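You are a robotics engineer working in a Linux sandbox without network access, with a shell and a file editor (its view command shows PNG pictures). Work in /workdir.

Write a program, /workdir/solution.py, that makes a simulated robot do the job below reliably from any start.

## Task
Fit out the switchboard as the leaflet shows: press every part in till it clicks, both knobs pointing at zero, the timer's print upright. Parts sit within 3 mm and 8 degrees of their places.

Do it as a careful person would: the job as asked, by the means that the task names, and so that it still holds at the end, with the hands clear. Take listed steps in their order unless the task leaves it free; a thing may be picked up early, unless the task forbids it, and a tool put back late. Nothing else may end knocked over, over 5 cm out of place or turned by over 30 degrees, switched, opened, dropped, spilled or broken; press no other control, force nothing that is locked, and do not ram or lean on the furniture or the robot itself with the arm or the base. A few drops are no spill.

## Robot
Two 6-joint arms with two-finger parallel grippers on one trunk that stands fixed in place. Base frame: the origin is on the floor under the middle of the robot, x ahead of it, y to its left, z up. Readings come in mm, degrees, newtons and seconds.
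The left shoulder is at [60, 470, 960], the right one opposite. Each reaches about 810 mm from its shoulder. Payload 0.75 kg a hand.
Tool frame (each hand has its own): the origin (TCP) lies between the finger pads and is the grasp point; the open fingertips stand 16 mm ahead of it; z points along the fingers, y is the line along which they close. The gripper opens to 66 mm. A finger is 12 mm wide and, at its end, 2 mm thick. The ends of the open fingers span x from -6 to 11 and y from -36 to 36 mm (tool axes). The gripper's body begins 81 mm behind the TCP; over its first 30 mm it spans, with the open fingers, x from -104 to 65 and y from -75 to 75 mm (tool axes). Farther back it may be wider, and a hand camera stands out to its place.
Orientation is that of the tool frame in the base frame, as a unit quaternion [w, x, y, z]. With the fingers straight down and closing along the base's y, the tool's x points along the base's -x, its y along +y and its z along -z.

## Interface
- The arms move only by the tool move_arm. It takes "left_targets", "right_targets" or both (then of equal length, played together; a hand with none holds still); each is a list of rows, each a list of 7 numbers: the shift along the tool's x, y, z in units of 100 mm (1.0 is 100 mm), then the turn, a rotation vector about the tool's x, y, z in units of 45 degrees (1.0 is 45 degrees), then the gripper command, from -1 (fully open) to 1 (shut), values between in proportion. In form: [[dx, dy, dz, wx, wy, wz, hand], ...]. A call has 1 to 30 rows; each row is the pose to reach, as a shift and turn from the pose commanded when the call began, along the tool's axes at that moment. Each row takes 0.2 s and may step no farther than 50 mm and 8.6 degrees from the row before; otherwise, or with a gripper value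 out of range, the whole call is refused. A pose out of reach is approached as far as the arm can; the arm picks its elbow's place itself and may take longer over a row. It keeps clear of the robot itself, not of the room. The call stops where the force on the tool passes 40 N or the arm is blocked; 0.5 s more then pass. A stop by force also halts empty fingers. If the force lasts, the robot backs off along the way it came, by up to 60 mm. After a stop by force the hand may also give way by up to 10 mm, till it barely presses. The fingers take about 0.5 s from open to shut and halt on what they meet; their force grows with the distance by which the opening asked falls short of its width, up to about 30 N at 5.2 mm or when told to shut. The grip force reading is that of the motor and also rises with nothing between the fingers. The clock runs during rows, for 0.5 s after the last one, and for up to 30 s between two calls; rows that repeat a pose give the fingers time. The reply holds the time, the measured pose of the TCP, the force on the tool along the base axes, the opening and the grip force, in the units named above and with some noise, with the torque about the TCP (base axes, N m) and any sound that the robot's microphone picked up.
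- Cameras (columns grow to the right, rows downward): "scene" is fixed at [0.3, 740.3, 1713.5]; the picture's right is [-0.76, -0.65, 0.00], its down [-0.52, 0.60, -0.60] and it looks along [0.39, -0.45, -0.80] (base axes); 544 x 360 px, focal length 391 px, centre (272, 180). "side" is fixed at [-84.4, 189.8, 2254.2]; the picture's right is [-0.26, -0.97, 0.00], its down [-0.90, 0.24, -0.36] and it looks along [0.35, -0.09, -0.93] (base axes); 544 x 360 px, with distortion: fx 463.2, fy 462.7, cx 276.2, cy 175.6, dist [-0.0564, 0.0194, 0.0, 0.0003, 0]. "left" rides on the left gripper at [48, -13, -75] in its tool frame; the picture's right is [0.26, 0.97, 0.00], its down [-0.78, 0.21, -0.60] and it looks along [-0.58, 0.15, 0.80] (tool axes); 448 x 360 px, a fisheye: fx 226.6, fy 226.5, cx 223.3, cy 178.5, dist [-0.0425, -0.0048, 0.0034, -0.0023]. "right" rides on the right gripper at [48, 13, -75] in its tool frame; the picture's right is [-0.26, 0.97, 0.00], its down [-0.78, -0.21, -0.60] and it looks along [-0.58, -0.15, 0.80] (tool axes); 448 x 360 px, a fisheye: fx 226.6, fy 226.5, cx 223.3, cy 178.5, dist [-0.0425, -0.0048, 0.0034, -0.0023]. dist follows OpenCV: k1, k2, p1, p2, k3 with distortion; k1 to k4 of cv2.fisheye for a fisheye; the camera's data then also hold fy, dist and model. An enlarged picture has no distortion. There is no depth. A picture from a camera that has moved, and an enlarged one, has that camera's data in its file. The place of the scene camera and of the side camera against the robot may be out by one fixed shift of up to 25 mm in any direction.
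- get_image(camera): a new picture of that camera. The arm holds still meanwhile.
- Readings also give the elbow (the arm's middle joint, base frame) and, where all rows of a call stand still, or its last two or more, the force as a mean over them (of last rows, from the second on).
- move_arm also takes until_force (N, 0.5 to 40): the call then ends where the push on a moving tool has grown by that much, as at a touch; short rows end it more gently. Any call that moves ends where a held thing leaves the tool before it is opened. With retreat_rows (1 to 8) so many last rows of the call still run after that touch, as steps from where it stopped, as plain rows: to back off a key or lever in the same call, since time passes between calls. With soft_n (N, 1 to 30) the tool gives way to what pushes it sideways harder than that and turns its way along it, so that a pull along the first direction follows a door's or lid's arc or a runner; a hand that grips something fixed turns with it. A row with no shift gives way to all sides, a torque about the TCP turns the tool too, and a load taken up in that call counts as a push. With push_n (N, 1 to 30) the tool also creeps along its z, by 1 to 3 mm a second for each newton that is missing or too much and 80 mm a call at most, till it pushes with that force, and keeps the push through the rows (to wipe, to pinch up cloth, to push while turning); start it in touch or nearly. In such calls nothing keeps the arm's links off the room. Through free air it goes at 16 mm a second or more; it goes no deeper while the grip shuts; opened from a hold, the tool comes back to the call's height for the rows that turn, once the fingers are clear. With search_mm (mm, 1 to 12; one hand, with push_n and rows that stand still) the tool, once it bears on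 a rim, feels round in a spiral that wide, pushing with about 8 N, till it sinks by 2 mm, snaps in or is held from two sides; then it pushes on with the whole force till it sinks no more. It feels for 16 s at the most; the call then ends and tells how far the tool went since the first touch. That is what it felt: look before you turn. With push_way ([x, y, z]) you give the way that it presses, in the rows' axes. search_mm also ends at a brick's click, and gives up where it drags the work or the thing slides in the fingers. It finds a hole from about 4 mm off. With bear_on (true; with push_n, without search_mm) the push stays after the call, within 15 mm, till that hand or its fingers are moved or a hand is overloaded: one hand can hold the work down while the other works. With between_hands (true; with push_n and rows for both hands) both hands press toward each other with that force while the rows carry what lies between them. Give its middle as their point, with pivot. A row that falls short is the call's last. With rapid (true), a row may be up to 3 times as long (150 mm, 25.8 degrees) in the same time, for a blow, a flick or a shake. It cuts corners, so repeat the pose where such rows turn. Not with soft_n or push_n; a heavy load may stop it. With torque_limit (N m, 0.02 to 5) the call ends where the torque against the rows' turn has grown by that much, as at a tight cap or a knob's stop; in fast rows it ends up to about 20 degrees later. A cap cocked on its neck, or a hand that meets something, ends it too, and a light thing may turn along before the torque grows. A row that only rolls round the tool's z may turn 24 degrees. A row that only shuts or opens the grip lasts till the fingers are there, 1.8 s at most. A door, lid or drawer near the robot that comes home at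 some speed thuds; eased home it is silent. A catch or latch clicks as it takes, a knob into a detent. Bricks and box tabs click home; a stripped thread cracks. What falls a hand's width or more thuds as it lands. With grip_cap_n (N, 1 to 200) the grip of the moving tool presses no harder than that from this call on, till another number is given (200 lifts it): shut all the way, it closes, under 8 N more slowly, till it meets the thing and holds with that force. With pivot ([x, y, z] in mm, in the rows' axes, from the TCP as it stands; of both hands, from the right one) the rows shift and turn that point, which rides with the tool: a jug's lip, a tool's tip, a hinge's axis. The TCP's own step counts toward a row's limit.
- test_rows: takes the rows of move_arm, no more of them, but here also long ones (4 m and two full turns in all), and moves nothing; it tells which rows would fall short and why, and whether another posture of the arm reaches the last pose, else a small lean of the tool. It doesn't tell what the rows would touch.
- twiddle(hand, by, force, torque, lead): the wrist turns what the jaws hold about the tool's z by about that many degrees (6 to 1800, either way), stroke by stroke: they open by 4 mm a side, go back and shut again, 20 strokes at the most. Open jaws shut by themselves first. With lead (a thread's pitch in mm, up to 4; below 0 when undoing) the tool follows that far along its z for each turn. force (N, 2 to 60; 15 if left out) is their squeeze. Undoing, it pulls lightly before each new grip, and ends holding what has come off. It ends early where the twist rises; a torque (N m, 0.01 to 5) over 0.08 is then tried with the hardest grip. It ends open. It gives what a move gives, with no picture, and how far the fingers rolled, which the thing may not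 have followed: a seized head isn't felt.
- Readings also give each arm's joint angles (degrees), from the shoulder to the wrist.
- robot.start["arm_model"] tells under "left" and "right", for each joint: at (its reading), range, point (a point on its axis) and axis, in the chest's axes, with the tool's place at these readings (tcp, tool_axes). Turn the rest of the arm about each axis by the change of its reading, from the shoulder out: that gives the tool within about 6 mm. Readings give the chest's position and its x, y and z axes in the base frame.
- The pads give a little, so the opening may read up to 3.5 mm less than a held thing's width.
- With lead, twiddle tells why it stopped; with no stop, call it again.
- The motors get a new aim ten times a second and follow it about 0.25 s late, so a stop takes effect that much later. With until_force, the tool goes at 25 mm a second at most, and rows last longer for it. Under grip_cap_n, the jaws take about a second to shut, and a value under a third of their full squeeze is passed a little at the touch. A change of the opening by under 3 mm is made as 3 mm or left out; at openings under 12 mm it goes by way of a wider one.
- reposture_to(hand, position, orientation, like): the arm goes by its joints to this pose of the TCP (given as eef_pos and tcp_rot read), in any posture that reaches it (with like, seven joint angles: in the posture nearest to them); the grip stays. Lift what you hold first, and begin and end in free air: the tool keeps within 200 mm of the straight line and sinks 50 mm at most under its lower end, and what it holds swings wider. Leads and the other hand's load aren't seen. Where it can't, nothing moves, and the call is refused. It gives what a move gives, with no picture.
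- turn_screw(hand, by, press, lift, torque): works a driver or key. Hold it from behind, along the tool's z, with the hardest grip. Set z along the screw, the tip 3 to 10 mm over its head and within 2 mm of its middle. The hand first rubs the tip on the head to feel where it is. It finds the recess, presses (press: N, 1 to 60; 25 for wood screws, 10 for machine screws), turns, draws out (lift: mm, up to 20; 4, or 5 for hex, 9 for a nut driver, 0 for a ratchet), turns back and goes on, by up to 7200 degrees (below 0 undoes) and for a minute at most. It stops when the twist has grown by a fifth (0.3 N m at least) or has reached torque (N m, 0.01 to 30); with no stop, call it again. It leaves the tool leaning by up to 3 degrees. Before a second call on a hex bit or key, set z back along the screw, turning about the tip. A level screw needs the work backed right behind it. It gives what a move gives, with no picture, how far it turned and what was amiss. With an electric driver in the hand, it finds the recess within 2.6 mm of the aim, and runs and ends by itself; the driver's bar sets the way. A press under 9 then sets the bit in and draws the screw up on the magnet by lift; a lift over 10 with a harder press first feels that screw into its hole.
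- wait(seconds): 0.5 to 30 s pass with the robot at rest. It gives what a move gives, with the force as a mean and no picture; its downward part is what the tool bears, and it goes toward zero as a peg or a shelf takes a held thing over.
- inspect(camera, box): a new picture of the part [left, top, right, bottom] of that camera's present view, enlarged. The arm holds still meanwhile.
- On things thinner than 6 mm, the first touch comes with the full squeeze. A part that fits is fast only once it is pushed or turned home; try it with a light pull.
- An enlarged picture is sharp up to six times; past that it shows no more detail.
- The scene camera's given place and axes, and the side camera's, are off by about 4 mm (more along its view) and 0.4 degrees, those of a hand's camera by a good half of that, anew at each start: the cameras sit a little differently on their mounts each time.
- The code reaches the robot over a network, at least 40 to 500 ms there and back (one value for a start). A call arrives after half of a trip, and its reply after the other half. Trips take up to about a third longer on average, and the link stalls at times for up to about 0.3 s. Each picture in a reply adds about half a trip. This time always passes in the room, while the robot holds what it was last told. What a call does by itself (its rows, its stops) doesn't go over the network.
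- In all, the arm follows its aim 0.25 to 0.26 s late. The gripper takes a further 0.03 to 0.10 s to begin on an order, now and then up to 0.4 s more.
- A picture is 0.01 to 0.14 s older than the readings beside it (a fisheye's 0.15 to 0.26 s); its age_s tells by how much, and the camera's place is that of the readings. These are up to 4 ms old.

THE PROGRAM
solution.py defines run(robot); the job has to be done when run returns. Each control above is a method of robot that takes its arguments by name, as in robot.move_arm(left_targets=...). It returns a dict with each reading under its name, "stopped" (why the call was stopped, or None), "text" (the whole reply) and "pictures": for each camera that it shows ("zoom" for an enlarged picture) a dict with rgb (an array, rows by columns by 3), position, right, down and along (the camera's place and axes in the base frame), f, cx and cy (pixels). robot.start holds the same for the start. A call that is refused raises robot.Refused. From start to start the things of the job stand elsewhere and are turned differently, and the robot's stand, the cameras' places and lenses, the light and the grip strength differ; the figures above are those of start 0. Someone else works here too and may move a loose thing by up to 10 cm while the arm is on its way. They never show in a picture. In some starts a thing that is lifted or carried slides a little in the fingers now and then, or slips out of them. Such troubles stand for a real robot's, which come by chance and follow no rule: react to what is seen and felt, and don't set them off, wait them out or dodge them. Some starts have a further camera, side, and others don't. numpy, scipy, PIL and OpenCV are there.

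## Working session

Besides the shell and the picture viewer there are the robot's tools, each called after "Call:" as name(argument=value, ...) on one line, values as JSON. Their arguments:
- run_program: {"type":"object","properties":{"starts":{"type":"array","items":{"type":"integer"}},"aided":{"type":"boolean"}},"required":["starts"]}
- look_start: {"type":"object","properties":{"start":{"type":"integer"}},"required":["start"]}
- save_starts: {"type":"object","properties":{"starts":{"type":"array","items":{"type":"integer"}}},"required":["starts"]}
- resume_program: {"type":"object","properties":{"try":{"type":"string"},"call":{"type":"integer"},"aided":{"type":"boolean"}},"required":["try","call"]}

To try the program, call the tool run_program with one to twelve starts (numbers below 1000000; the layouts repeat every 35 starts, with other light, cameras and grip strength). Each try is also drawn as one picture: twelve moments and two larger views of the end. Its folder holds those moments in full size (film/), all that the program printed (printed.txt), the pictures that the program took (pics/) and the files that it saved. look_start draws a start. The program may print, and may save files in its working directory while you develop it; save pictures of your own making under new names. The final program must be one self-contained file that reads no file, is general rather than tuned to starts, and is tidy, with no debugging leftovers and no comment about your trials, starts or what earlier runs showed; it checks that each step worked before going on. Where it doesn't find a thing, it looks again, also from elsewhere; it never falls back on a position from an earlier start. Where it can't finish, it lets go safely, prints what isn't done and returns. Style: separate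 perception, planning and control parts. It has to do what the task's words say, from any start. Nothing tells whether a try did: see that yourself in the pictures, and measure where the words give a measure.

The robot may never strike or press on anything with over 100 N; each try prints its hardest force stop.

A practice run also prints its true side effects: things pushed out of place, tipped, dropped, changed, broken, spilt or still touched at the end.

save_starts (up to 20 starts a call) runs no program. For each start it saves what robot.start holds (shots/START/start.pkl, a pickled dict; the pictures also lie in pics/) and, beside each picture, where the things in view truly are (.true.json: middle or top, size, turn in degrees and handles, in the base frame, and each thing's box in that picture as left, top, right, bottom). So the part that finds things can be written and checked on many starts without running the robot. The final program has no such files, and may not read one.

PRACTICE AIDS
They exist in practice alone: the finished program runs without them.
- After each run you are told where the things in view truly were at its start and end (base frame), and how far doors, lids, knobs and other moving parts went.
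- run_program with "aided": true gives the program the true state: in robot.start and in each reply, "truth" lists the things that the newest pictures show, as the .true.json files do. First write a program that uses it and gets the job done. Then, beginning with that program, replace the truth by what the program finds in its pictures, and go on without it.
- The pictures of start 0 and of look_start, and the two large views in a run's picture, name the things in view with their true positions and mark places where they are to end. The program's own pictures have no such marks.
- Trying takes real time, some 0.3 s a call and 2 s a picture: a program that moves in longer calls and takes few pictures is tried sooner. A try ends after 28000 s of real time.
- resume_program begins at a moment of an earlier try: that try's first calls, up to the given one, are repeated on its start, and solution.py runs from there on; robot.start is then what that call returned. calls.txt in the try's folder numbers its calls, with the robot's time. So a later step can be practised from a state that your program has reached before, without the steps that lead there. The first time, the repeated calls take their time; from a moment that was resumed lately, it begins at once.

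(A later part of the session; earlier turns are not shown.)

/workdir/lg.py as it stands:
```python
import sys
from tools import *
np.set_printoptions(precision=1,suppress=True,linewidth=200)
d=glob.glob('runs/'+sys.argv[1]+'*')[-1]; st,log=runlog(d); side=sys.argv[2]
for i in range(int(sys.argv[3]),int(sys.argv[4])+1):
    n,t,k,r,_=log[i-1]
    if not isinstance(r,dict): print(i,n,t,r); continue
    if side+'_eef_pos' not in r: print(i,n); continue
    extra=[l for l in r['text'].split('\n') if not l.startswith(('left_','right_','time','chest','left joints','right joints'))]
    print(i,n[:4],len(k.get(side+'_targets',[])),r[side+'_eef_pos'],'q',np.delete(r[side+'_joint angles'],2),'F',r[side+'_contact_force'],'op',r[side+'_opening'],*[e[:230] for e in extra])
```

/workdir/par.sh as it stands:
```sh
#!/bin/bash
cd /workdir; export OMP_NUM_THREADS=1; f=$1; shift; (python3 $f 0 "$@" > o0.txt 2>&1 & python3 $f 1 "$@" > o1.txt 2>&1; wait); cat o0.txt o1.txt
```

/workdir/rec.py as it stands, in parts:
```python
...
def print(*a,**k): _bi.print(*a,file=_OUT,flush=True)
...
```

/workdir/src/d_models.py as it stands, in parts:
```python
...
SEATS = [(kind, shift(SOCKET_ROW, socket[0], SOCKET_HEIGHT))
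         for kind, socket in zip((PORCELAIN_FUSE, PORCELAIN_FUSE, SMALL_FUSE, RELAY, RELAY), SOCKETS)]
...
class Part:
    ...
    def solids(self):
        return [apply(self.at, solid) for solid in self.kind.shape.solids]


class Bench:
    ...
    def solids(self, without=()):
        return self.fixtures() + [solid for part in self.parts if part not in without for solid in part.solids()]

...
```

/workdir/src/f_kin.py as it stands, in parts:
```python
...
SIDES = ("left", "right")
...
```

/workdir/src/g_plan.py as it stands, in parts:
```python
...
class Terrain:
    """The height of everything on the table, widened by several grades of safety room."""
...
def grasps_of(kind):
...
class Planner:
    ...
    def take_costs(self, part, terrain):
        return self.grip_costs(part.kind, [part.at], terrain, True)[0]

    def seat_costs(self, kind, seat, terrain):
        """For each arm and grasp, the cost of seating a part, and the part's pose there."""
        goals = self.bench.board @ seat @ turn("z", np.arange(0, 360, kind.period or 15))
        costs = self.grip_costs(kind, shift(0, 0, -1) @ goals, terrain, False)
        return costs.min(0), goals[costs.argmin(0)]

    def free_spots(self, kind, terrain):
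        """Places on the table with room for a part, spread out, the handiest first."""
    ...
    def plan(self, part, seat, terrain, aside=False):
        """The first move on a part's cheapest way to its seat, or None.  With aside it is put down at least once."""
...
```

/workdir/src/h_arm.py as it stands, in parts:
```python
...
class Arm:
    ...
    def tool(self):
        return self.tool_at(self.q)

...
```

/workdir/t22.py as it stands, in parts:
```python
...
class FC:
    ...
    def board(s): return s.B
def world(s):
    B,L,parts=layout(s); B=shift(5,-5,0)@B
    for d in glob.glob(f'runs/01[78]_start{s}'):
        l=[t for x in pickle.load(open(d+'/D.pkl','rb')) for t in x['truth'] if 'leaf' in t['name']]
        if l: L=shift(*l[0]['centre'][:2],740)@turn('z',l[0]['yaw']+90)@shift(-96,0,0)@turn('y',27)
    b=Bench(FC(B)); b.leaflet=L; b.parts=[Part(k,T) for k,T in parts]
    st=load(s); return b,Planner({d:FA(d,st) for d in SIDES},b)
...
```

```bash
cd /workdir; grep -v study runs/022_start5/out.txt | cut -c1-110 | sed -n '190,400p' | grep -E "TRIAL|RESULT|==|TROUB|push|seat|reset|calls"; echo; grep -v study runs/022_start14/out.txt | grep -vE "^    rub|held|over" | cut -c1-130
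```

```text
  RESULT True
  tiny reset [ 0.  -0.1  0.  -0.2 -0.  -0.1] 674.9
  TRIAL relay true hole at [0.6 2.4]
  RESULT True
  TRIAL relay true hole at [-0.3 -2.5]
  RESULT True
    push 5 [ 0.8 -0.3  5.4] [ 4.9 -0.5 10.4]
    push 10 [ 0.8 -0.3  5.3] [ 1.9  0.  12.1]
    push 15 [ 1.  -0.5  4.5] [-8.9 -4.6 16.6]
    push 19 [ 0.8 -0.2  3.6] [-1.7 -1.5 20.6]
    push 23 [ 1.  -0.6  0. ] [-2.5 -2.1 24.8]
[54 c451]    seat 0.75 [ 0.1 -0.6  0.3  0.3  0.3  0.6]
== red lens left stops 0   cost 0.7 width 23 z [ 0.4 -0.1 -0.9] t=744
  TRIAL red lens true hole at [-0. -0.]
  RESULT True
  TRIAL red lens true hole at [ 0.4 -2.5]
  RESULT True
  TRIAL red lens true hole at [2.4 0.6]
  RESULT True
  tiny reset [-0.   0.   0.   0.1 -0.2  0.1] 817.6
  TRIAL red lens true hole at [ 1.3 -2.1]
  RESULT True
  TRIAL red lens true hole at [ 2.  -1.6]
  RESULT True
    push 5 [-0.5  0.6  5.5] [-1.7  2.8  3.5]
    push 10 [-0.2  0.6  4.1] [-1.2  2.3 13.7]
    push 15 [-0.1  0.6  4.1] [-5.6  5.6 18.4]
    push 19 [-0.1  0.6  4. ] [ 1.  -0.2 25.8]
    push 23 [-0.   0.6  4. ] [-4.6  4.1 29.5]
[64 c537]    seat 0.84 [-0.2  1.1  3.1 -0.1  0.  -0. ]
[65 c542]    seat 0.83 [ 0.2  0.4  1.4 -0.7 -1.2  0. ]
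[66 c545]    seat 0.80 [-0.2  0.1  2.6 -0.3  0.7  0. ]
    push 8 [ 0.9 -0.9  1.5] [-5.2  4.9 12. ]
    push 16 [ 0.7 -0.5  0.6] [-1.7  0.6 20.1]
[67 c556]    seat 0.82 [-0.3 -0.1  2.6 -0.1  1.   0. ]
calls 556 robot time 893.5 real 578 cpu 41

left board 0.61 [ 561.6 -101.7  782.5]
    [0.6 0.6 0.6 0.6 0.5 0.6 0.7] [-0.   0.3 -0.5 -1.1  0.4 -2.6]
right board 0.64 [547.7 -86.4 775.1]
      travel miss [ 0.2 -0.2 -2.2 -0.7  1.1  0.9]
    [0.7 0.6 0.7 0.7 0.7 0.7 0.7] [ 0.4  0.2 -0.1 -2.2  1.2  2.8]
leaflet 0.81 [758.4  31.2 743.8] board [ 553.6 -108.2  779.9]
== porcelain fuse left stops 1   cost 9.3 width 58 z [-0.   0.7 -0.7] t=176
[14 c87]    see 0.86 [-0.3 -0.3 -1. ] 0.5 err [-1.  -3.1 -0.8] tilt 90/90
    at pick [ 0.1 -0.7  1.2] [-2.7  3.   3.5]
    put [-2.   0.9 -0.7] [-6.9  7.   7.2]
    put [-1.2  0.4 -0.9] [-7.6  7.6  9.6]
== porcelain fuse left stops 0   cost 3.6 width 18 z [ 0.8  0.  -0.7] t=220
[17 c111]    see 0.67 [-1.2  0.1 -1. ] 2.1 err [-1.4 -2.8 -0.8] tilt 1/0
    at pick [-0.1 -0.8  1.3] [-5.2  1.4  4.2]
    board 0.72 [-0.6  0.4 -1.2 -0.4 -1.4 -0.2]
  TRIAL porcelain fuse true hole at [-0. -0.]
    down [ 1.5 -1.   1.5] [-4.2  3.7  5.3]
  RESULT True
  TRIAL porcelain fuse true hole at [-2.2 -1.2]
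    down [-2.1 -1.4 -2.7] [ 0.3 -6.   5.2]
  RESULT True
  TRIAL porcelain fuse true hole at [ 0.4 -2.5]
    down [-3.8  2.6  0.8] [ 3.  -8.  20.5]
  TROUBLE out of reach c159
    put [-1.4 -1.1  5. ] [-4.7  3.4  9.5]
== porcelain fuse left stops 0   cost 4.2 width 18 z [-0.8  0.  -0.6] t=332
[25 c178]    see 0.72 [-0.1 -0.8 -0.6] 0.7 err [ 0.1 -3.2 -0.3] tilt 0/0
    at pick [-0.1 -0.7 -0.1] [ 8.3 -2.9 -7. ]
    board 0.65 [-0.8  0.3  0.4 -0.1 -0.3 -0.2]
  TRIAL porcelain fuse true hole at [-0. -0.]
    down [ 1.1 -0.4  0. ] [-3.7  2.2  3.2]
  RESULT False
  TRIAL porcelain fuse true hole at [ 2.4 -0.8]
    down [-2.1  0.2  0.2] [ 2.3 -2.2  3.3]
  RESULT True
  TRIAL porcelain fuse true hole at [2.3 0.9]
    down [-1.7 -1.4  0.2] [-7.2  8.3  4.7]
  RESULT True
  tiny reset [ 0.  -0.  -0.   0.2  0.2  0. ] 429.6
  TRIAL porcelain fuse true hole at [-2.4  0.6]
    down [-0.7 -1.4  1.3] [ 1.5 -2.4  1.6]
  RESULT True
  TRIAL porcelain fuse true hole at [2.4 0.7]
    down [-1.6 -0.7  1.4] [-7.1  8.2  4.7]
    trial push [ 3.8 -0.9 -4.2]
  RESULT True
    down [0.7 1.3 0.8] [-0.6 -0.6  9. ]
    board 0.65 [-0.3 -0.1  0.  -0.  -0.  -0.1]
    down [-2.2  0.8  0.2] [-9.7 11.2  5.1]
    push 5 [3.7 0.5 8. ] [ 8.9 -9.6  7.8]
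    push 10 [3.7 0.5 7.9] [ 10.6 -11.8  11.3]
    push 15 [3.5 0.7 7.6] [ 1.8  1.5 14.7]
    push 19 [3.1 1.4 4.3] [ 12.5 -11.4  16.5]
    push 23 [2.8 1.2 3.5] [ 4.9 -4.2 22.6]
    board 0.63 [-1.2  0.4  0.1  0.  -0.2 -0.7]
[35 c315]    seat 0.56 [ 0.  -1.2  5.1  1.4 -1.9  0.8]
    board 0.68 [-1.3  0.2  0.4 -0.1 -0.5 -0.3]
[36 c320]    seat 0.39 [-1.  -0.2  4.9  0.5 -2.5 -1.3]
  press left [ 0.5 -0.4 -0.8]
    board 0.59 [-0.2 -0.4 -0.3  0.  -0.4 -0.1]
[37 c323]    seat 0.52 [-0.8 -0.4  4.5  0.2 -2.5 -0.8]
    push 8 [-1.  -3.1  1.3] [ 0.9 -1.9 11.4]
      heard snap
    push 16 [-2.6 -2.  -2.3] [ 2.2 -3.9 17.5]
    board 0.59 [-0.4 -0.2 -0.1  0.  -0.4 -0.1]
[38 c337]    seat 0.61 [-0.2 -0.6 -0.3  2.8 -0.4 -0.1]
== small fuse left stops 1 rough  cost 7.5 width 28 z [ 0.6  0.8 -0. ] t=547
[39 c339]    see 0.74 [-1.  -0.3 -2.4] 1.1 err [-0.6 -4.2 -2.2] tilt 89/90
  TROUBLE something is in the way c341
== small fuse left stops 1 rough  cost 7.6 width 28 z [0.6 0.8 0. ] t=566
[41 c346]    see 0.77 [-0.4 -0.4 -1. ] 0.6 err [-0.1 -4.2 -1. ] tilt 90/90
    at pick [-0.3  0.2  1.1] [-2.9  2.2 -4.8]
    width 38.6 27.75
  TROUBLE the fingers didn't shut on the part c360
== small fuse left stops 1 rough  cost 8.9 width 12 z [0.8 0.6 0.1] t=601
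[43 c365]    see 0.78 [-0.1 -1.1 -1.3] 0.2 err [ 0.4 -5.1 -1.7] tilt 100/101
    at pick [-1.3 -0.5  0.2] [-11.6   2.5   5.5]
    width 0.0 12.0
  TROUBLE the fingers didn't shut on the part c374
== small fuse left stops 1 rough  cost 7.1 width 44 z [0.  0.8 0.6] t=627
[45 c379]    see 0.78 [ 0.5 -0.  -1.3] 0.6 err [ 0.4 -3.8 -0.9] tilt 89/90
    at pick [-1.9  0.6 -3. ] [ 2.4 -1.9 -5. ]
    put [-1.7  1.  -1.2] [-0.4  0.5  3.2]
    put [-1.6  0.9 -3.7] [ 0.4 -0.5  2.4]
    put [-2.1  1.3 -4.6] [-3.8  1.9  7.7]
    put [-1.9  1.2 -4.7] [-4.9  3.7  9.9]
== small fuse left stops 1 rough  cost 6.2 width 44 z [-0.   1.   0.2] t=675
[47 c406]    see 0.78 [ 0.   0.5 -3.1] 1.6 err [-0.  -1.6 -2.9] tilt 101/101
    at pick [-0.4 -0.2 -0.1] [ 0.5 -0.4  4. ]
    put [-1.6  1.5 -1.1] [-8.7  3.6  9.2]
    put [-0.3  0.9 -2.1] [-7.7  3.1 10.2]
    put [ 0.4  0.6 -2. ] [-9.2  4.5 13.1]
== small fuse left stops 1 rough  cost 6.2 width 44 z [0.  1.  0.2] t=730
[49 c431]    see 0.78 [ 0.2 -0.2 -1.9] 1.7 err [ 1.  -2.  -2.4] tilt 102/101
    at pick [ 0.5 -0.9 -0.7] [ 1.8 -0.7 -4.8]
    put [-1.4 -0.7 -2.4] [-0.6  0.6  6.4]
    put [-1.2 -0.7 -2.4] [-1.5  1.7 10. ]
    put [-1.1 -0.9 -2.4] [-3.3  2.4 11.8]
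== relay right stops 1   cost 5.3 width 29 z [-0.  1. -0.] t=791
[51 c457]    see 0.82 [ 0.2 -0.1 -0.4] 1.5 err [-1.8 -2.  -0.3] tilt 91/91
    at pick [-0.9  0.2 -0.1] [-2.9  0.5  4.1]
    put [-0.1  1.2  0.2] [-5.4 -3.4  3.9]
    put [0.4 1.4 0.1] [-4.  -3.4  7.6]
== relay right stops 0   cost 2.2 width 29 z [-0.   0.7 -0.7] t=832
[54 c481]    see 0.80 [ 0.2  0.6 -0.1] 0.8 err [-2.1 -1.6  0.3] tilt 90/91
    at pick [ 0.3 -0.  -0.4] [-3.8 -5.6  3.8]
    board 0.70 [-1.2 -0.9 -0.7 -0.1 -0.1  0.1]
  TRIAL relay true hole at [-0. -0.]
    down [-0.5 -1.3 -0.2] [-10.5  -4.4   5.2]
  RESULT True
  TRIAL relay true hole at [-2.5  0.3]
    down [-2.4 -0.9 -0.1] [-5.8 -3.8  6.1]
  RESULT True
  TRIAL relay true hole at [0.7 2.4]
    down [-2.3 -0.4 -0. ] [-3.7 -1.4  1.5]
  RESULT True
  tiny reset [ 0.   0.1  0.  -0.2  0.  -0.2] 912.8
  TRIAL relay true hole at [ 2.5 -0.1]
    down [-3.  -0.2  0.2] [-14.1  -4.3   4.9]
    trial push [ 3.   4.  -2.6]
  RESULT False
  TRIAL relay true hole at [ 0.6 -2.4]
    down [-3.7  0.4  0.4] [-6.  -2.1  4.3]
  RESULT True
       []
  TROUBLE stopped in row 6 (right hand): the force on the tool passed its limit at 40 N (the readings are from after the stop); th
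    put [-0.2 -0.2  3.5] [-5.5 -4.9 10.7]
== relay right stops 0   cost 2.3 width 29 z [-0.   0.8 -0.6] t=987
[63 c586]    see 0.88 [-0.6  0.5 -1.4] 0.3 err [-2.3 -1.6 -0.9] tilt 90/91
    at pick [0.4 0.4 0. ] [-5.1 -6.2  3.5]
    board 0.67 [-0.8 -0.1 -0.5  0.3 -0.2  0.1]
  TRIAL relay true hole at [-0. -0.]
    down [-0.4  0.4  0.5] [-3.  -1.9  4.6]
  RESULT True
  TRIAL relay true hole at [ 0.2 -2.5]
    down [-2.7  3.   1.9] [-2.8 -1.3  4.1]
  RESULT True
  TRIAL relay true hole at [ 2.1 -1.3]
    down [-0.8 -0.7  0.7] [ 0.9 -0.5  2.4]
  RESULT True
  tiny reset [ 0.  -0.  -0.  -0.1  0.  -0.2] 1080.8
  TRIAL relay true hole at [-2.1 -1.4]
    down [-1.9 -0.1  0.4] [ 0.7 -0.6  3.6]
  RESULT True
  TRIAL relay true hole at [ 1.7 -1.9]
    down [-1.8 -0.   1.8] [-0.1  1.2  3. ]
  RESULT True
       []
  TROUBLE stopped in row 6 (right hand): the force on the tool passed its limit at 40 N (the readings are from after the stop); th
       []
    put [0.1 0.2 0.7] [-3.8  0.3  9.2]
== relay right stops 1   cost 8.8 width 29 z [-0.  1. -0.] t=1143
[73 c699]    see 0.81 [ 0.7  0.8 -0.7] 1.4 err [-3.1 -2.5 -0.3] tilt 90/91
    at pick [0.5 0.8 0. ] [-4.5 -0.1  3.8]
    put [-0.2 -1.1 -0. ] [-0.7 -1.1  9.3]
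    put [-0.1 -1.  -0. ] [-1.8 -2.2 10.9]
== relay right stops 1   cost 5.5 width 29 z [-0.   0.7 -0.7] t=1184
[76 c720]    see 0.82 [-0.2 -0.3 -0.1] 0.7 err [-2.9 -1.9  0.4] tilt 90/91
    at pick [-0.5  0.7 -0.6] [-3.1 -4.9  2.6]
    put [-0.3 -0.3 -1.1] [-3.9  0.5  6.7]
    put [ 0.  -0.5 -1.2] [-6.4  1.5  9.7]
== relay right stops 0   cost 0.9 width 22 z [ 0.5  0.  -0.9] t=1229
[79 c744]    see 0.81 [ 0.2 -1.  -1.9] 0.5 err [-3.2 -3.4 -1.8] tilt 0/0
    at pick [-0.8  0.4  1. ] [-1.  -0.6  3.7]
    board 0.74 [-1.2  0.2 -0.3 -0.3 -0.1  0. ]
  TRIAL relay true hole at [-0. -0.]
    down [ 0.9  0.1 -0.9] [-1.5 -1.2  5.1]
  RESULT True
  TRIAL relay true hole at [-1.3 -2.2]
    down [-4.4 -0.6  0.2] [-11.   -8.3   4.7]
  RESULT True
  TRIAL relay true hole at [1.5 2. ]
    down [-1.4 -0.   0.9] [-1.2 -1.   3.5]
  RESULT True
  tiny reset [ 0.1 -0.1  0.1  0.1 -0.3  0.1] 1305.8
  TRIAL relay true hole at [-1.1 -2.3]
    down [0.  0.9 1.1] [0.8 1.2 3.1]
  RESULT True
  TRIAL relay true hole at [ 1.9 -1.7]
    down [-0.4 -0.6  1.6] [1.4 1.7 4. ]
  RESULT True
    down [2.1 0.  1.1] [1.1 0.9 6.6]
    off plan 1.1 9.1
    board 0.75 [ 0.   0.4 -0.1 -0.   0.  -0. ]
    down [-1.8 -2.8  1.3] [-8.7 -7.1  5.3]
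    push 5 [-1.6  1.7  4.6] [-4.2 -1.7 12.1]
    push 10 [-1.6  1.8  4.4] [-7.4 -3.2 14.2]
    push 15 [-1.4  1.9  3.3] [-13.   -7.5  19.4]
      heard snap
    push 19 [-1.5  1.6  0.4] [-5.5 -3.4 21. ]
    board 0.76 [-1.   0.2  0.8 -0.3  0.1  0.1]
[89 c855]    seat 0.71 [-0.8  1.1 -0.  -0.9  0.4 -0.6]
== red lens left stops 0   cost 0.7 width 23 z [-0.1 -0.4 -0.9] t=1384
[90 c858]    see 0.82 [-1.2 -0.6 -2.4] 0.1 err [-0.5 -3.6 -2.7] tilt 0/0
    at pick [ 1.3 -0.3  1.4] [2.7 0.2 8.9]
    board 0.51 [-0.9 -0.1  0.9 -0.1  1.1 -0.2]
  TRIAL red lens true hole at [-0. -0.]
    down [-0.9  1.7 -1.9] [-0.2  1.4  2.6]
  RESULT True
  TRIAL red lens true hole at [-2.1 -1.3]
    down [-2.8  0.7 -3.3] [ 2.8 -3.4  3.5]
  RESULT True
  TRIAL red lens true hole at [-1.5  2. ]
    down [-0.4  0.2 -1.4] [-1.7  0.4  3.1]
  RESULT True
  tiny reset [-0.   0.  -0.1  0.   0.1 -0. ] 1446.6
  TRIAL red lens true hole at [1.2 2.2]
    down [-5.3  1.  -4.3] [-6.9  7.8  2.1]
  RESULT True
  TRIAL red lens true hole at [ 2.1 -1.4]
    down [-3.3 -1.4  0. ] [-7.7  7.5  2.2]
  RESULT True
    down [-0.5 -0.2 -3.3] [-6.   6.3  3.2]
    push 5 [-0.3  0.1  6.1] [ 2.2 -2.6  7.9]
    push 10 [-0.3  1.   1.4] [ 0.2  0.5 10.6]
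    push 15 [-0.1  1.   1.2] [ 0.2 -0.2 19.9]
    push 19 [-0.2  1.   0.5] [ 2.4 -3.7 20.4]
    push 23 [-0.3  1.  -1. ] [ 4.9 -5.7 22.5]
    board 0.55 [-0.5  0.1 -0.1 -0.2 -0.4 -0.2]
[99 c933]    seat 0.59 [-0.3  0.5  4.9 -1.2  0.4  0. ]
    board 0.52 [-0.1  0.2  0.5 -0.4 -0.2  0.1]
[100 c938]    seat 0.70 [ 0.9  1.6  4.5 -0.8 -0.9  0. ]
  press left [ 0.3 -0.2 -0.9]
    board 0.64 [-0.5  0.2 -0.4  0.1  0.1 -0.1]
[101 c941]    seat 0.42 [ 0.3  0.8 -1.  -1.  -0.5  0. ]
    push 8 [ 0.3 -0.6  6.1] [-8.7  6.5 11.2]
      heard snap
    push 16 [-0.4 -0.5  4.9] [ 2.9 -3.1 19.4]
    board 0.66 [-0.6 -0.2 -0.1  0.1  0.1 -0.2]
[102 c956]    seat 0.89 [ 0.   0.3  1.9 -1.1 -0.7  0. ]
Not done: a porcelain fuse isn't fitted
Not done: a small fuse isn't fitted
Not done: a relay isn't fitted
Not done: a timer isn't fitted
Not done: a yellow lens isn't fitted
Not done: a green lens isn't fitted
Not done: a knob isn't fitted
Not done: a knob isn't fitted
calls 956 robot time 1506.3 real 1054 cpu 163
```

```bash
cd /workdir; grep -n -B12 "TROUBLE stopped" runs/022_start14/out.txt | cut -c1-120 | head -40; grep -o "TROUBLE stopped.*" runs/022_start14/out.txt | grep -o "c[0-9]*$"; python3 lg.py 022_start14 left 152 159; ./par.sh t22.py
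```

```text
276-    over [-2.4 -0.4  5. ]
277-    down [-3.7  0.4  0.4] [-6.  -2.1  4.3]
278-    rub -3.7 0.0 1.5 [-3.4 -0.2  0.1] [1.4 3.9 6.3]
279-    rub -3.0 -0.2 2.3 [-3.6  6.8  0.3] [-2.5 -2.8  5.8]
280-    rub -2.3 0.1 1.2 [-2.2 -3.3  0.2] [-11.3   2.5   6.5]
281-    rub -1.6 0.0 1.1 [ 0.4 -1.1 -1.3] [-13.8  -4.1   6.8]
282-    rub -0.9 -1.0 2.3 [ 0.4 -1.8 -1.7] [5.9 4.6 4. ]
283-    rub -0.2 -1.6 2.7 [ 0.2 -1.3 -2. ] [ 3.8 -7.5  7.2]
284-    rub 0.5 -1.9 4.0 [ 0.2 -1.9 -2.2] [4.4 5.4 5.3]
285-    rub 1.2 -1.7 4.0 [ 0.9 -0.5 -2.5] [-6.  -9.   7.8]
286-  RESULT True
287-       []
288:  TROUBLE stopped in row 6 (right hand): the force on the tool passed its limit at 40 N (the readings are from after
--
348-  TRIAL relay true hole at [ 1.7 -1.9]
349-    over [-2.4 -0.   4. ]
350-    down [-1.8 -0.   1.8] [-0.1  1.2  3. ]
351-    rub -3.0 0.0 1.5 [-2.2  3.2  0.3] [ 6.2 -2.6  4.4]
352-    rub -2.3 -0.4 1.4 [-2.6 -4.3  0.2] [-8.9  2.3  7. ]
353-    rub -1.6 -0.3 1.0 [-1.7  2.2  0.1] [-1.9 -1.7  6.2]
354-    rub -0.9 -0.2 1.3 [ 0.4 -4.4  0.1] [-11.3   2.2   6.6]
355-    rub -0.2 -0.9 0.8 [ 1.4 -1.5 -1.3] [ 6.9 -3.8  4.4]
356-    rub 0.5 -1.7 2.2 [ 1.1 -2.6 -1.7] [-8.7  7.3  6.1]
357-    rub 1.2 -2.0 2.3 [ 1.6 -1.4 -2.9] [ 6.3 -7.1  5.5]
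358-  RESULT True
359-       []
360:  TROUBLE stopped in row 6 (right hand): the force on the tool passed its limit at 40 N (the readings are from after
c570
c682
152 move 6 [602.1, 37.5, 832.6] q [  46.7   69.2   26.   -34.4   60.1 -120.2] F [13.1, -13.7, 8.4] op 17.3
153 move 4 [602.4, 37.4, 832.2] q [  46.8   68.6   27.4  -35.2   59.1 -119.7] F [7.3, -9.2, 15.6] op 17.3
154 move 4 [603.0, 36.8, 831.8] q [  46.8   67.9   29.3  -36.3   57.5 -118.4] F [3.0, -8.0, 20.5] op 17.0
155 move 5 [599.9, 32.6, 832.9] q [  47.1   70.8   22.6  -33.5   61.8 -121.1] F [-8.8, 13.5, 5.5] op 17.0
156 move 5 [601.7, 33.8, 832.6] q [  46.7   69.6   24.9  -33.5   60.1 -120.6] F [-6.7, 0.7, 8.0] op 17.0
157 move 5 [599.8, 31.9, 832.7] q [  47.    69.7   24.8  -33.6   60.3 -120.5] F [2.4, 2.6, 7.6] op 17.0
158 move 5 [606.7, 38.5, 832.4] q [  46.2   70.3   23.8  -33.4   60.4 -121.1] F [-11.7, 7.8, 4.7] op 17.0
159 move 5 [603.3, 35.8, 831.9] q [  46.6   70.3   23.9  -33.8   60.7 -120.8] F [-6.9, 14.0, 4.6] op 17.0
{'porcelain fuse': 612, 'small fuse': 596, 'relay': 768, 'timer': 192, 'red lens': 728, 'yellow lens': 728, 'green lens': 728, 'knob': 728}
 0  3.4l0   7.7l1  10.1l1   5.0r0   8.9r1z  1.9r0   0.3l0   0.5l0   2.5l0   0.4r0   0.4r0  13s
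 2  3.1l0  10.1l1z NOWAY    5.0r1   5.0r1   1.9r0   0.1l0   0.1l0   0.1l0   0.6r0   0.9r0  22s
 4  2.5l0   7.0l1  NOWAY    5.0r1   4.9r1   2.1r0   0.2l0   0.4l0   0.1l0   0.6r0   1.2r0  18s
 6  2.5l0   3.3l0   5.1l0   4.8r1   5.1r1   5.0r1   0.1l0  NOPICK   0.5l0   0.2r0   0.2r0  10s
 8  3.3l0   7.7l1  11.9l2   5.0r1   6.6r1   2.2r0   0.9l0  NOPICK   0.4l0   0.2r0   0.1r0  15s
10  3.6l0   9.3l1  NOWAY    2.5r0   5.8r1   2.2r0   0.5l0   0.8l0   0.3r0   0.4r0   0.5r0  11s
12  5.9l1   7.0l1  NOWAY    2.5r0   5.3r1   2.7r0   0.1l0   0.8l0   1.0l0   0.2r0   1.5r0  18s
14  9.2l1  NOWAY   NOWAY    3.8r0   5.1r1   4.7r1   0.7l0   1.1l0   0.8r0   0.7r0   2.0r0  19s
16  2.4l0   3.2l0  11.2l2   4.9r1   7.2r1   2.0r0   0.1l0   0.2l0   2.3l0   0.7r0   3.9r1  19s
18  6.0l1  NOPICK   8.5l1   2.8r0   2.1r0   2.0r0   0.2l0   0.3l0   0.3l0   0.7r0   5.8r1  4s
20  5.9l1   8.8l1  NOWAY    5.9r1  NOPICK   5.9r1   0.2l0   0.2l0   0.7l0   0.3r0   0.3r0  11s
22  2.4l0  12.0l1z 12.1l2   1.9r0   4.8r1   1.9r0   0.2l0   0.2l0   0.4l0   0.3r0   1.6r0  17s
24  4.2l0   7.0l1  12.7l2   2.6r0   3.2r0   2.5r0   0.1l0   0.2l0   0.2l0   0.6r0   0.6r0  10s
26  2.3l0  11.4l1z  8.5l0   5.0r1  NOPICK   2.0r0   0.1l0   1.5l0   0.2l0   0.6r0   2.9r0  18s
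28  2.7l0   3.5l0  NOWAY    6.0r1   7.0r1   2.9r0   1.5l0   0.1l0   0.3l0   2.7r0   3.9r1  24s
30  2.7l0   7.5l1  12.1l2   1.8r0   4.8r1   5.0r1   0.3l0   0.4l0   0.7l0   0.4r0   4.8r1  13s
32  2.6l0   7.0l1   4.9l1   2.4r0  NOPICK   5.0r1   0.9l0   0.1l0   0.1l0   1.0r0   0.7r0  6s
34  2.7l0  11.1l1  NOWAY    2.4r0   5.0r1   4.9r1   0.1l0   0.2l0   0.4l0   0.5r0   0.7r0  18s
{'porcelain fuse': 612, 'small fuse': 596, 'relay': 768, 'timer': 192, 'red lens': 728, 'yellow lens': 728, 'green lens': 728, 'knob': 728}
 1  6.2l1  10.1l1z 12.1l2   5.1r1   4.9r1   2.6r0   0.1l0   0.1l0  NOPICK   2.7r0  NOPICK  22s
 3  2.7l0  10.2l1z  8.7l0   4.8r1   4.9r1   2.2r0   0.3l0   0.2l0   0.5l0   0.2r0   0.2r0  16s
 5  6.4l1  10.0l1z  8.0l1   4.8r0   6.0r1   1.8r0   0.7l0   1.5l0   0.4l0   0.8r0   0.8r0  10s
 7  2.9l0  NOWAY    8.6l1   5.0r1   5.5r1   3.3r0   1.1l0  NOPICK   1.6l0   0.1r0   0.1r0  15s
 9  3.1l0   7.3l1   8.0l1   5.2r1   5.0r1   4.8r1   1.5l0   0.2l0   0.4l0   0.8r0   3.6r1  13s
11  2.8l0   4.1l0   5.3l0   2.1r0   4.8r1   5.0r1   0.4l0   0.2l0   1.1l0   0.2r0   1.8r0  8s
13  2.8l0  NOWAY    7.5r1   4.8r1   5.0r1   4.8r1  NOPICK   0.7l0   1.8l0   0.4r0   1.4r0  18s
15  8.7l1  NOPICK   9.6l1   4.4r0   7.7r1z  2.6r0   0.8l0   0.3r0   0.8r0   0.3r0   0.8r0  7s
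17  2.8l0   7.2l1  11.1l2   7.5r1  NOPICK   4.9r1   0.2l0   0.3l0   0.4l0   0.2r0   0.1r0  13s
19  2.4l0   7.1l1   4.4l0   2.8r0   5.2r1   2.0r0   0.1l0   0.1l0   0.1l0   0.6r0  NOPICK  9s
21  5.9l1   7.4l1  12.0l2   5.0r1   4.9r1   2.0r0   0.1l0   0.1l0  NOPICK   0.9r0   0.5r0  19s
23  3.9l0   7.1l1   7.3l1   8.0r1   6.2r1   2.2r0   0.1l0   0.3l0   3.1l0   1.7r0   5.1r1  16s
25  2.3l0  10.4l1z 12.0l2   2.3r0   8.5r1z  2.1r0   0.3l0   0.2l0   0.9l0   0.6r0   0.7r0  14s
27  2.9l0   4.8l0   9.3l1   2.4r0  NOPICK   2.2r0   0.1l0   0.2l0   0.4l0   0.7r0   0.9r0  2s
29  2.9l0   7.4l1   8.4l1   4.9r1   4.8r1   2.1r0   0.2l0   0.8l0   0.4l0   0.2r0   4.7r1  13s
31  2.5l0   4.1l0   5.0l0   4.8r1   5.0r1   2.6r0   0.2l0   0.2l0   0.4l0   2.1r0   4.7r1  9s
33  2.7l0  NOWAY    9.2l1   4.9r1   8.8r1z  3.0r0   0.5l0   0.7l0   1.8r0   0.4r0  NOPICK  16s
```

```bash
cd /workdir; cat > t51.py <<'E'
from t22 import *
for s,idx in ((2,2),(4,2),(14,1),(14,2),(7,1),(28,2)):
    b,P=world(s)
    for kind,seat in SEATS[:idx]:
        ps=[p for p in b.parts if p.kind is kind and p.seat is None]
        ms=[m for m in (P.plan(p,seat,Terrain(b.solids([p]))) for p in ps) if m]
        p=min(ms,key=lambda m:m.cost).part if ms else ps[0]; p.at=b.board@seat; p.seat=seat
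    kind,seat=SEATS[idx]; p=[p for p in b.parts if p.kind is kind and p.seat is None][0]; T=Terrain(b.solids([p])); G=grasps_of(kind)
    take=P.take_costs(p,T); on,puts=P.seat_costs(kind,seat,T)
    print(s,kind.name,'at',p.middle,'top',p.at[:3,2],'seat',(b.board@seat)[:3,3],'takes',np.isfinite(take).sum(),'seats',np.isfinite(on).sum())
    for name,c in (('take',take),('seat',on)):
        for i in np.argsort(c)[:4]:
            if np.isfinite(c[i]): g=G[i%len(G)]; print('   ',name,SIDES[i//len(G)],'%.1f'%c[i],g.width,g.tool[:3,2],g.tool[:3,0])
    print('   spots',np.array(P.free_spots(kind,T)).round().tolist())
E
python3 t51.py; diff src_bak2/g_plan.py src/g_plan.py | head -120
```

```text
2 small fuse at [627. 224. 750.] top [-0.98 -0.17  0.  ] seat [510.   60.  793.7] takes 36 seats 98
    take left 2.6 40 [-0.47  0.88 -0.  ] [-0.88 -0.47  0.  ]
    take left 2.6 40 [-0.47  0.88 -0.  ] [0.88 0.47 0.  ]
    take left 2.7 40 [-0.59  0.81 -0.  ] [0.81 0.59 0.  ]
    take left 2.7 40 [-0.59  0.81 -0.  ] [-0.81 -0.59  0.  ]
    seat left 0.4 14 [ 0.26  0.   -0.97] [0.97 0.   0.26]
    seat left 0.4 14 [-0.26  0.   -0.97] [-0.97  0.    0.26]
    seat left 0.4 14 [-0.47  0.   -0.88] [-0.88  0.    0.47]
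    seat left 0.4 14 [ 0.47  0.   -0.88] [0.88 0.   0.47]
   spots [[460.0, -370.0], [300.0, 0.0], [510.0, 460.0], [300.0, 60.0], [530.0, 410.0], [300.0, 120.0], [520.0, 350.0], [300.0, -160.0], [400.0, -370.0], [350.0, -180.0], [340.0, -370.0], [300.0, -220.0], [570.0, 460.0], [400.0, -170.0], [570.0, 370.0], [300.0, 250.0], [300.0, -320.0], [450.0, -180.0], [300.0, 310.0], [310.0, -270.0]]
4 small fuse at [577. 261. 750.] top [-0.94  0.34  0.  ] seat [510.   60.  793.7] takes 42 seats 98
    take left 1.3 28 [ 0.  1. -0.] [ 1. -0.  0.]
    take left 1.6 28 [ 0.  1. -0.] [ 1. -0.  0.]
    take left 2.0 40 [ 0.  1. -0.] [-1.  0. -0.]
    take left 2.0 40 [ 0.  1. -0.] [ 1. -0.  0.]
    seat left 0.4 14 [ 0.26  0.   -0.97] [0.97 0.   0.26]
    seat left 0.4 14 [-0.26  0.   -0.97] [-0.97  0.    0.26]
    seat left 0.4 14 [-0.47  0.   -0.88] [-0.88  0.    0.47]
    seat left 0.4 14 [ 0.47  0.   -0.88] [0.88 0.   0.47]
   spots [[440.0, 330.0], [300.0, 0.0], [470.0, -370.0], [300.0, -60.0], [480.0, -320.0], [300.0, 60.0], [390.0, 390.0], [300.0, -120.0], [490.0, 320.0], [300.0, 120.0], [390.0, 460.0], [300.0, 180.0], [520.0, -360.0], [300.0, -230.0], [530.0, -310.0], [300.0, 240.0], [340.0, 410.0], [370.0, -230.0], [570.0, -370.0], [410.0, 280.0]]
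14 porcelain fuse at [411. -93. 752.] top [0.9  0.44 0.  ] seat [610.  -30.  793.7] takes 16 seats 14
    take right 0.6 58 [-0.    0.97  0.26] [ 0.    0.26 -0.97]
    take right 0.7 58 [-0.    0.97  0.26] [ 0.   -0.26  0.97]
    take right 1.2 58 [-0.    0.87  0.5 ] [ 0.    0.5  -0.87]
    take right 1.2 58 [-0.    0.87  0.5 ] [ 0.   -0.5   0.87]
    seat right 2.4 18 [-0.75  0.   -0.66] [-0.66  0.    0.75]
    seat right 2.4 18 [ 0.75  0.   -0.66] [0.66 0.   0.75]
    seat right 2.5 18 [ 0.75  0.   -0.66] [-0.66  0.   -0.75]
    seat right 2.5 18 [-0.75  0.   -0.66] [ 0.66  0.   -0.75]
   spots [[540.0, 310.0], [400.0, -40.0], [400.0, -520.0], [400.0, 110.0], [560.0, 260.0], [400.0, -100.0], [600.0, 310.0], [400.0, 170.0], [600.0, -520.0], [460.0, 110.0], [400.0, 310.0], [400.0, -160.0], [400.0, -420.0], [520.0, 120.0], [460.0, -520.0], [570.0, 130.0], [650.0, 300.0], [400.0, -220.0], [480.0, 310.0], [540.0, 180.0]]
14 small fuse at [655. 150. 750.] top [0.87 0.5  0.  ] seat [610.  -90.  793.7] takes 24 seats 64
    take left 2.9 40 [ 0.59  0.81 -0.  ] [ 0.81 -0.59  0.  ]
    take left 3.0 40 [ 0.59  0.81 -0.  ] [-0.81  0.59 -0.  ]
    take left 3.0 40 [ 0.66  0.75 -0.  ] [-0.75  0.66 -0.  ]
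    take left 3.1 40 [ 0.71  0.71 -0.  ] [-0.71  0.71 -0.  ]
    seat right 0.9 14 [-0.59  0.   -0.81] [-0.81  0.    0.59]
    seat right 0.9 14 [ 0.59  0.   -0.81] [0.81 0.   0.59]
    seat right 1.0 14 [ 0.59  0.   -0.81] [-0.81  0.   -0.59]
    seat right 1.0 14 [-0.59  0.   -0.81] [ 0.81  0.   -0.59]
   spots [[540.0, 310.0], [400.0, -40.0], [400.0, -520.0], [400.0, 110.0], [560.0, 260.0], [400.0, -100.0], [600.0, 310.0], [400.0, 170.0], [600.0, -520.0], [460.0, 110.0], [400.0, 310.0], [400.0, -160.0], [580.0, 210.0], [520.0, 120.0], [620.0, 260.0], [570.0, 130.0], [400.0, -420.0], [400.0, -220.0], [460.0, -520.0], [530.0, 170.0]]
7 porcelain fuse at [292. -71. 752.] top [-0.87 -0.5   0.  ] seat [510.  -80.  793.7] takes 26 seats 96
    take right 0.1 58 [-0.  1. -0.] [-0.  0.  1.]
    take right 0.4 58 [-0.  1. -0.] [-0.  0.  1.]
    take right 0.4 58 [-0.    0.97  0.26] [ 0.   -0.26  0.97]
    take right 0.4 58 [-0.  1. -0.] [ 0. -0. -1.]
    seat right 0.3 18 [ 0.26  0.   -0.97] [0.97 0.   0.26]
    seat right 0.3 18 [-0.26  0.   -0.97] [-0.97  0.    0.26]
    seat right 0.3 18 [ 0.26  0.   -0.97] [-0.97  0.   -0.26]
    seat right 0.3 18 [-0.26  0.   -0.97] [ 0.97  0.   -0.26]
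   spots [[330.0, 190.0], [300.0, 0.0], [360.0, 260.0], [300.0, -60.0], [500.0, -450.0], [390.0, 80.0], [510.0, -560.0], [300.0, -120.0], [310.0, 240.0], [360.0, 130.0], [500.0, -510.0], [450.0, 80.0], [540.0, 260.0], [300.0, 140.0], [490.0, -400.0], [510.0, 80.0], [540.0, -410.0], [420.0, 130.0], [460.0, -570.0], [300.0, -180.0]]
28 small fuse at [468. 365. 750.] top [1.   0.07 0.  ] seat [510.  160.  793.7] takes 50 seats 102
    take left 1.1 28 [ 0.  1. -0.] [-1.  0. -0.]
    take left 1.3 28 [ 0.  1. -0.] [-1.  0. -0.]
    take left 1.7 40 [ 0.  1. -0.] [-1.  0. -0.]
    take left 1.7 40 [ 0.  1. -0.] [-1.  0. -0.]
    seat left 0.1 14 [ 0.26  0.   -0.97] [-0.97  0.   -0.26]
    seat left 0.1 14 [-0.26  0.   -0.97] [ 0.97  0.   -0.26]
    seat left 0.1 14 [ 0.26  0.   -0.97] [0.97 0.   0.26]
    seat left 0.1 14 [-0.26  0.   -0.97] [-0.97  0.    0.26]
   spots [[450.0, 560.0], [300.0, 0.0], [460.0, 500.0], [310.0, -50.0], [380.0, -240.0], [300.0, 60.0], [420.0, 420.0], [380.0, -70.0], [500.0, 540.0], [300.0, 120.0], [410.0, 520.0], [440.0, -70.0], [330.0, -250.0], [300.0, 180.0], [400.0, 470.0], [300.0, -200.0], [370.0, 560.0], [370.0, -190.0], [550.0, 530.0], [300.0, 240.0]]
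68c68
<     def __init__(self, tool, width, cost):
---
>     def __init__(self, tool, width, cost, wide=None):
70c70
<         self.wide = min(width + 2 * FINGER_ROOM, FULL_OPENING)
---
>         self.wide = wide or min(width + 2 * FINGER_ROOM, FULL_OPENING)
104,105c104,122
< class Move:
<     """One part's way in one hand: taken with the tool at take, and put down at put, or seated there."""
---
> def chord(shape, T):
>     """Where the y axis of a pose enters a shape and leaves it; NaN where it misses."""
>     y = np.arange(-34, 34.1, 0.25)
>     inside = y[shape.distance(apply(T, np.c_[0 * y, y, 0 * y])) < 0]
>     return inside[[0, -1]] if len(inside) else np.full(2, np.nan)
> 
> 
> def pinches_of(part):
>     """The highest places at which the fingers get a hold on a part: (pose with y across it and z up, width)."""
>     into = inverse(part.at)
>     for hold, aside in itertools.product([part.at @ hold for hold, _ in part.kind.holds], (-8, -4, 0, 4, 8)):
>         if abs(hold[2, 1]) < 0.3:
>             for up in range(20, -1, -1):
>                 T = pose(hold[:3, 3]) @ turn("z", heading(hold[:2, 1]) - 90) @ shift(aside, 0, up)
>                 ends = np.array([chord(part.kind.shape, into @ T @ shift(*near))
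>                                  for near in ((0, 0, 0), (0, 0, 2.5), (-2.5, 0, 0), (2.5, 0, 0))])
>                 if np.ptp(ends, axis=0).max() < 0.8:
>                     yield T @ shift(0, ends[0].mean(), 0), np.ptp(ends[0])
>                     break
107,109d123
<     def __init__(self, part, side, grasp, twist, put, stops, cost):
<         self.part, self.side, self.grasp, self.twist = part, side, grasp, twist
<         self.put, self.stops, self.cost = put, stops, cost
111,113c125,126
<     @property
<     def take(self):
<         return twisted(self.part.at, self.twist) @ self.grasp.tool
---
> class Move:
>     """One part's way in one hand, to the pose put: on its seat, or on the table with stops more moves to go.
114a128,129
>     In a rough move the hold is too poor to tell just how the part will lie.
>     """
116,118c131,133
< def twisted(T, degrees):
<     """A pose turned about the vertical."""
<     return pose(T[:3, 3], (turn("z", degrees) @ T)[:3, :3])
---
>     def __init__(self, part, seat, side, grasp, put, stops, cost, rough=False):
>         self.part, self.seat, self.side, self.grasp = part, seat, side, grasp
>         self.put, self.stops, self.cost, self.rough = put, stops, cost, rough
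123d137
<     TWISTS = (0, -10, 10, -20, 20)
126a141
>         self.shunned = []       # (side, tool's pose) at which something went wrong
128,129c143,144
<     def hand_costs(self, side, tools, spans, terrain):
<         """The cost of the hand's coming straight down to each pose, its fingers sweeping that span of openings."""
---
>     def arm_costs(self, side, tools):
>         """The cost to the arm of coming straight down to each pose."""
132a148,155
>         for other in (tool for other_side, tool in self.shunned if other_side == side):
>             off = np.linalg.norm((tools - other)[:, :3] * [60, 60, 60, 1], axis=(1, 2))
>             cost += 4 * np.exp(-(off / 30) ** 2)
>         return cost
> 
>     def hand_costs(self, side, tools, spans, terrain):
>         """The cost of the hand's coming straight down to each pose, its fingers sweeping that span of openings."""
>         cost = self.arm_costs(side, tools)
155,163c178,184
<         """Cost and twist for each arm and grasp; a part that is taken askew turns as the fingers shut."""
<         kind, grasps = part.kind, grasps_of(part.kind)
<         places = [twisted(part.at, twist) for twist in self.TWISTS]
<         costs = self.grip_costs(kind, places, terrain, True) + abs(np.array(self.TWISTS))[:, None] / 7
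<         for row, column in zip(*np.nonzero(np.isfinite(costs))):
<             grasp = grasps[column % len(grasps)]
<             if row and finger_gap(kind.shape, inverse(part.at) @ places[row] @ grasp.tool, grasp.wide) < 3:
<                 costs[row, column] = np.inf
<         return costs.min(0), np.array(self.TWISTS)[costs.argmin(0)]
---
>         return self.grip_costs(part.kind, [part.at], terrain, True)[0]
> 
>     def seat_costs(self, kind, seat, terrain):
>         """For each arm and grasp, the cost of seating a part, and the part's pose there."""
>         goals = self.bench.board @ seat @ turn("z", np.arange(0, 360, kind.period or 15))
>         costs = self.grip_costs(kind, shift(0, 0, -1) @ goals, terrain, False)
>         return costs.min(0), goals[costs.argmin(0)]
180,187c201,204
<     def plan(self, part, seat, terrain, aside=False, later=None):
<         """The first move on a part's cheapest way to its seat, or None.
< 
<         With aside the part is put down on the table at least once, at a place from which it can be
<         taken among the obstacles of later.
<         """
<         kind, grasps, later = part.kind, grasps_of(part.kind), later or terrain
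<         take, twists = self.take_costs(part, terrain)
---
>     def plan(self, part, seat, terrain, aside=False):
>         """The first move on a part's cheapest way to its seat, or None.  With aside it is put down at least once."""
>         kind, grasps = part.kind, grasps_of(part.kind)
>         take = self.take_costs(part, terrain)
190,193c207
<         goals = [self.bench.board @ seat @ turn("z", angle) for angle in range(0, 360, kind.period or 15)]
<         costs = self.grip_costs(kind, shift(0, 0, -1) @ goals, later, False)
<         onward, puts = costs.min(0), [goals[row] for row in costs.argmin(0)]
<         moves = []
---
>         onward, puts = self.seat_costs(kind, seat, terrain)
197,198c211,212
<             return Move(part, SIDES[column // len(grasps)], grasps[column % len(grasps)], twists[column],
<                         puts[column], stops, take[column] + onward[column])
---
>             return Move(part, seat, SIDES[column // len(grasps)], grasps[column % len(grasps)], puts[column], stops,
>                         take[column] + onward[column])
200,201c214
<         if not aside:
<             moves.append(best_move(0))
```

```bash
cd /workdir; for f in runs/01[89]*/out.txt runs/020*/out.txt; do awk -v f=$f '/^==/{h=$2" "$3" stops "$6" w"$12} /see /{ if (h ~ /fuse/) print substr(f,6,11), h, $4,$5, $(NF-1), $NF}' $f; done | grep -v " 0/0\| 1/0" | head -90
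```

```text
019_start0/ porcelain fuse stops 0 w58 0.85 [ tilt 89/90
019_start0/ porcelain fuse stops 1 w58 0.85 [ tilt 89/90
019_start0/ porcelain fuse stops 0 w58 0.89 [-0.8 tilt 89/90
019_start0/ small fuse stops 1 w44 0.78 [-0.6 tilt 90/90
019_start0/ small fuse stops 0 w44 0.83 [2.3 tilt 90/90
020_start37 porcelain fuse stops 0 w58 0.85 [-0.2 tilt 89/90
020_start37 porcelain fuse stops 1 w28 0.78 [ tilt 89/90
020_start37 porcelain fuse stops 0 w58 0.63 [-0.2 tilt 89/90
020_start37 small fuse stops 1 w44 0.85 [-0. tilt 90/90
020_start37 small fuse stops 0 w44 0.80 [-0.2 tilt 89/90
020_start38 porcelain fuse stops 1 w28 0.83 [-0.9 tilt 90/90
020_start38 porcelain fuse stops 0 w58 0.69 [ tilt 93/101
020_start38 porcelain fuse stops 1 w28 0.80 [-0.9 tilt 90/90
020_start38 porcelain fuse stops 0 w58 0.42 [-8.7 tilt 90/101
020_start38 porcelain fuse stops 0 w58 0.60 [-1.7 tilt 98/101
020_start38 small fuse stops 1 w44 0.78 [-0.9 tilt 91/90
020_start38 small fuse stops 0 w44 0.78 [-1.7 tilt 89/90
020_start39 porcelain fuse stops 0 w58 0.89 [-0.5 tilt 89/90
020_start39 porcelain fuse stops 1 w58 0.78 [-0.4 tilt 90/90
020_start39 porcelain fuse stops 0 w58 0.63 [-0.1 tilt 90/90
020_start39 small fuse stops 0 w44 0.83 [0.3 tilt 89/90
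020_start40 porcelain fuse stops 1 w58 0.79 [ tilt 90/90
020_start40 porcelain fuse stops 0 w58 0.66 [ tilt 89/90
020_start40 porcelain fuse stops 1 w28 0.71 [-0.8 tilt 90/90
020_start40 porcelain fuse stops 0 w58 0.53 [1.6 tilt 91/101
020_start40 small fuse stops 1 w44 0.80 [-0.4 tilt 90/90
020_start41 porcelain fuse stops 0 w58 0.81 [-0.5 tilt 90/90
020_start41 porcelain fuse stops 0 w58 0.64 [ tilt 90/90
020_start41 small fuse stops 0 w44 0.64 [ tilt 90/90
020_start44 porcelain fuse stops 0 w58 0.87 [-0.3 tilt 90/90
020_start44 porcelain fuse stops 1 w58 0.75 [-0.4 tilt 89/90
020_start44 porcelain fuse stops 1 w58 0.83 [ tilt 89/90
020_start44 porcelain fuse stops 0 w58 0.80 [-0.9 tilt 89/90
020_start44 small fuse stops 1 w44 0.85 [-0.6 tilt 90/90
020_start45 porcelain fuse stops 0 w58 0.90 [-2. tilt 90/90
020_start45 porcelain fuse stops 1 w58 0.75 [-0. tilt 90/90
020_start45 porcelain fuse stops 0 w58 0.74 [-6.5 tilt 92/101
020_start45 porcelain fuse stops 0 w58 0.60 [ tilt 94/101
020_start45 porcelain fuse stops 0 w58 0.61 [-0.3 tilt 93/101
020_start49 porcelain fuse stops 1 w58 0.86 [-0.1 tilt 90/90
020_start49 porcelain fuse stops 2 w58 0.86 [-1.5 tilt 89/90
020_start49 porcelain fuse stops 1 w58 0.74 [-1.5 tilt 93/101
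020_start49 porcelain fuse stops 2 w58 0.82 [ tilt 97/101
020_start49 porcelain fuse stops 1 w58 0.87 [ tilt 90/90
020_start49 porcelain fuse stops 0 w18 0.85 [ tilt 2/0
020_start49 small fuse stops 1 w40 0.85 [ tilt 89/90
020_start49 small fuse stops 0 w44 0.81 [-0.9 tilt 91/90
```

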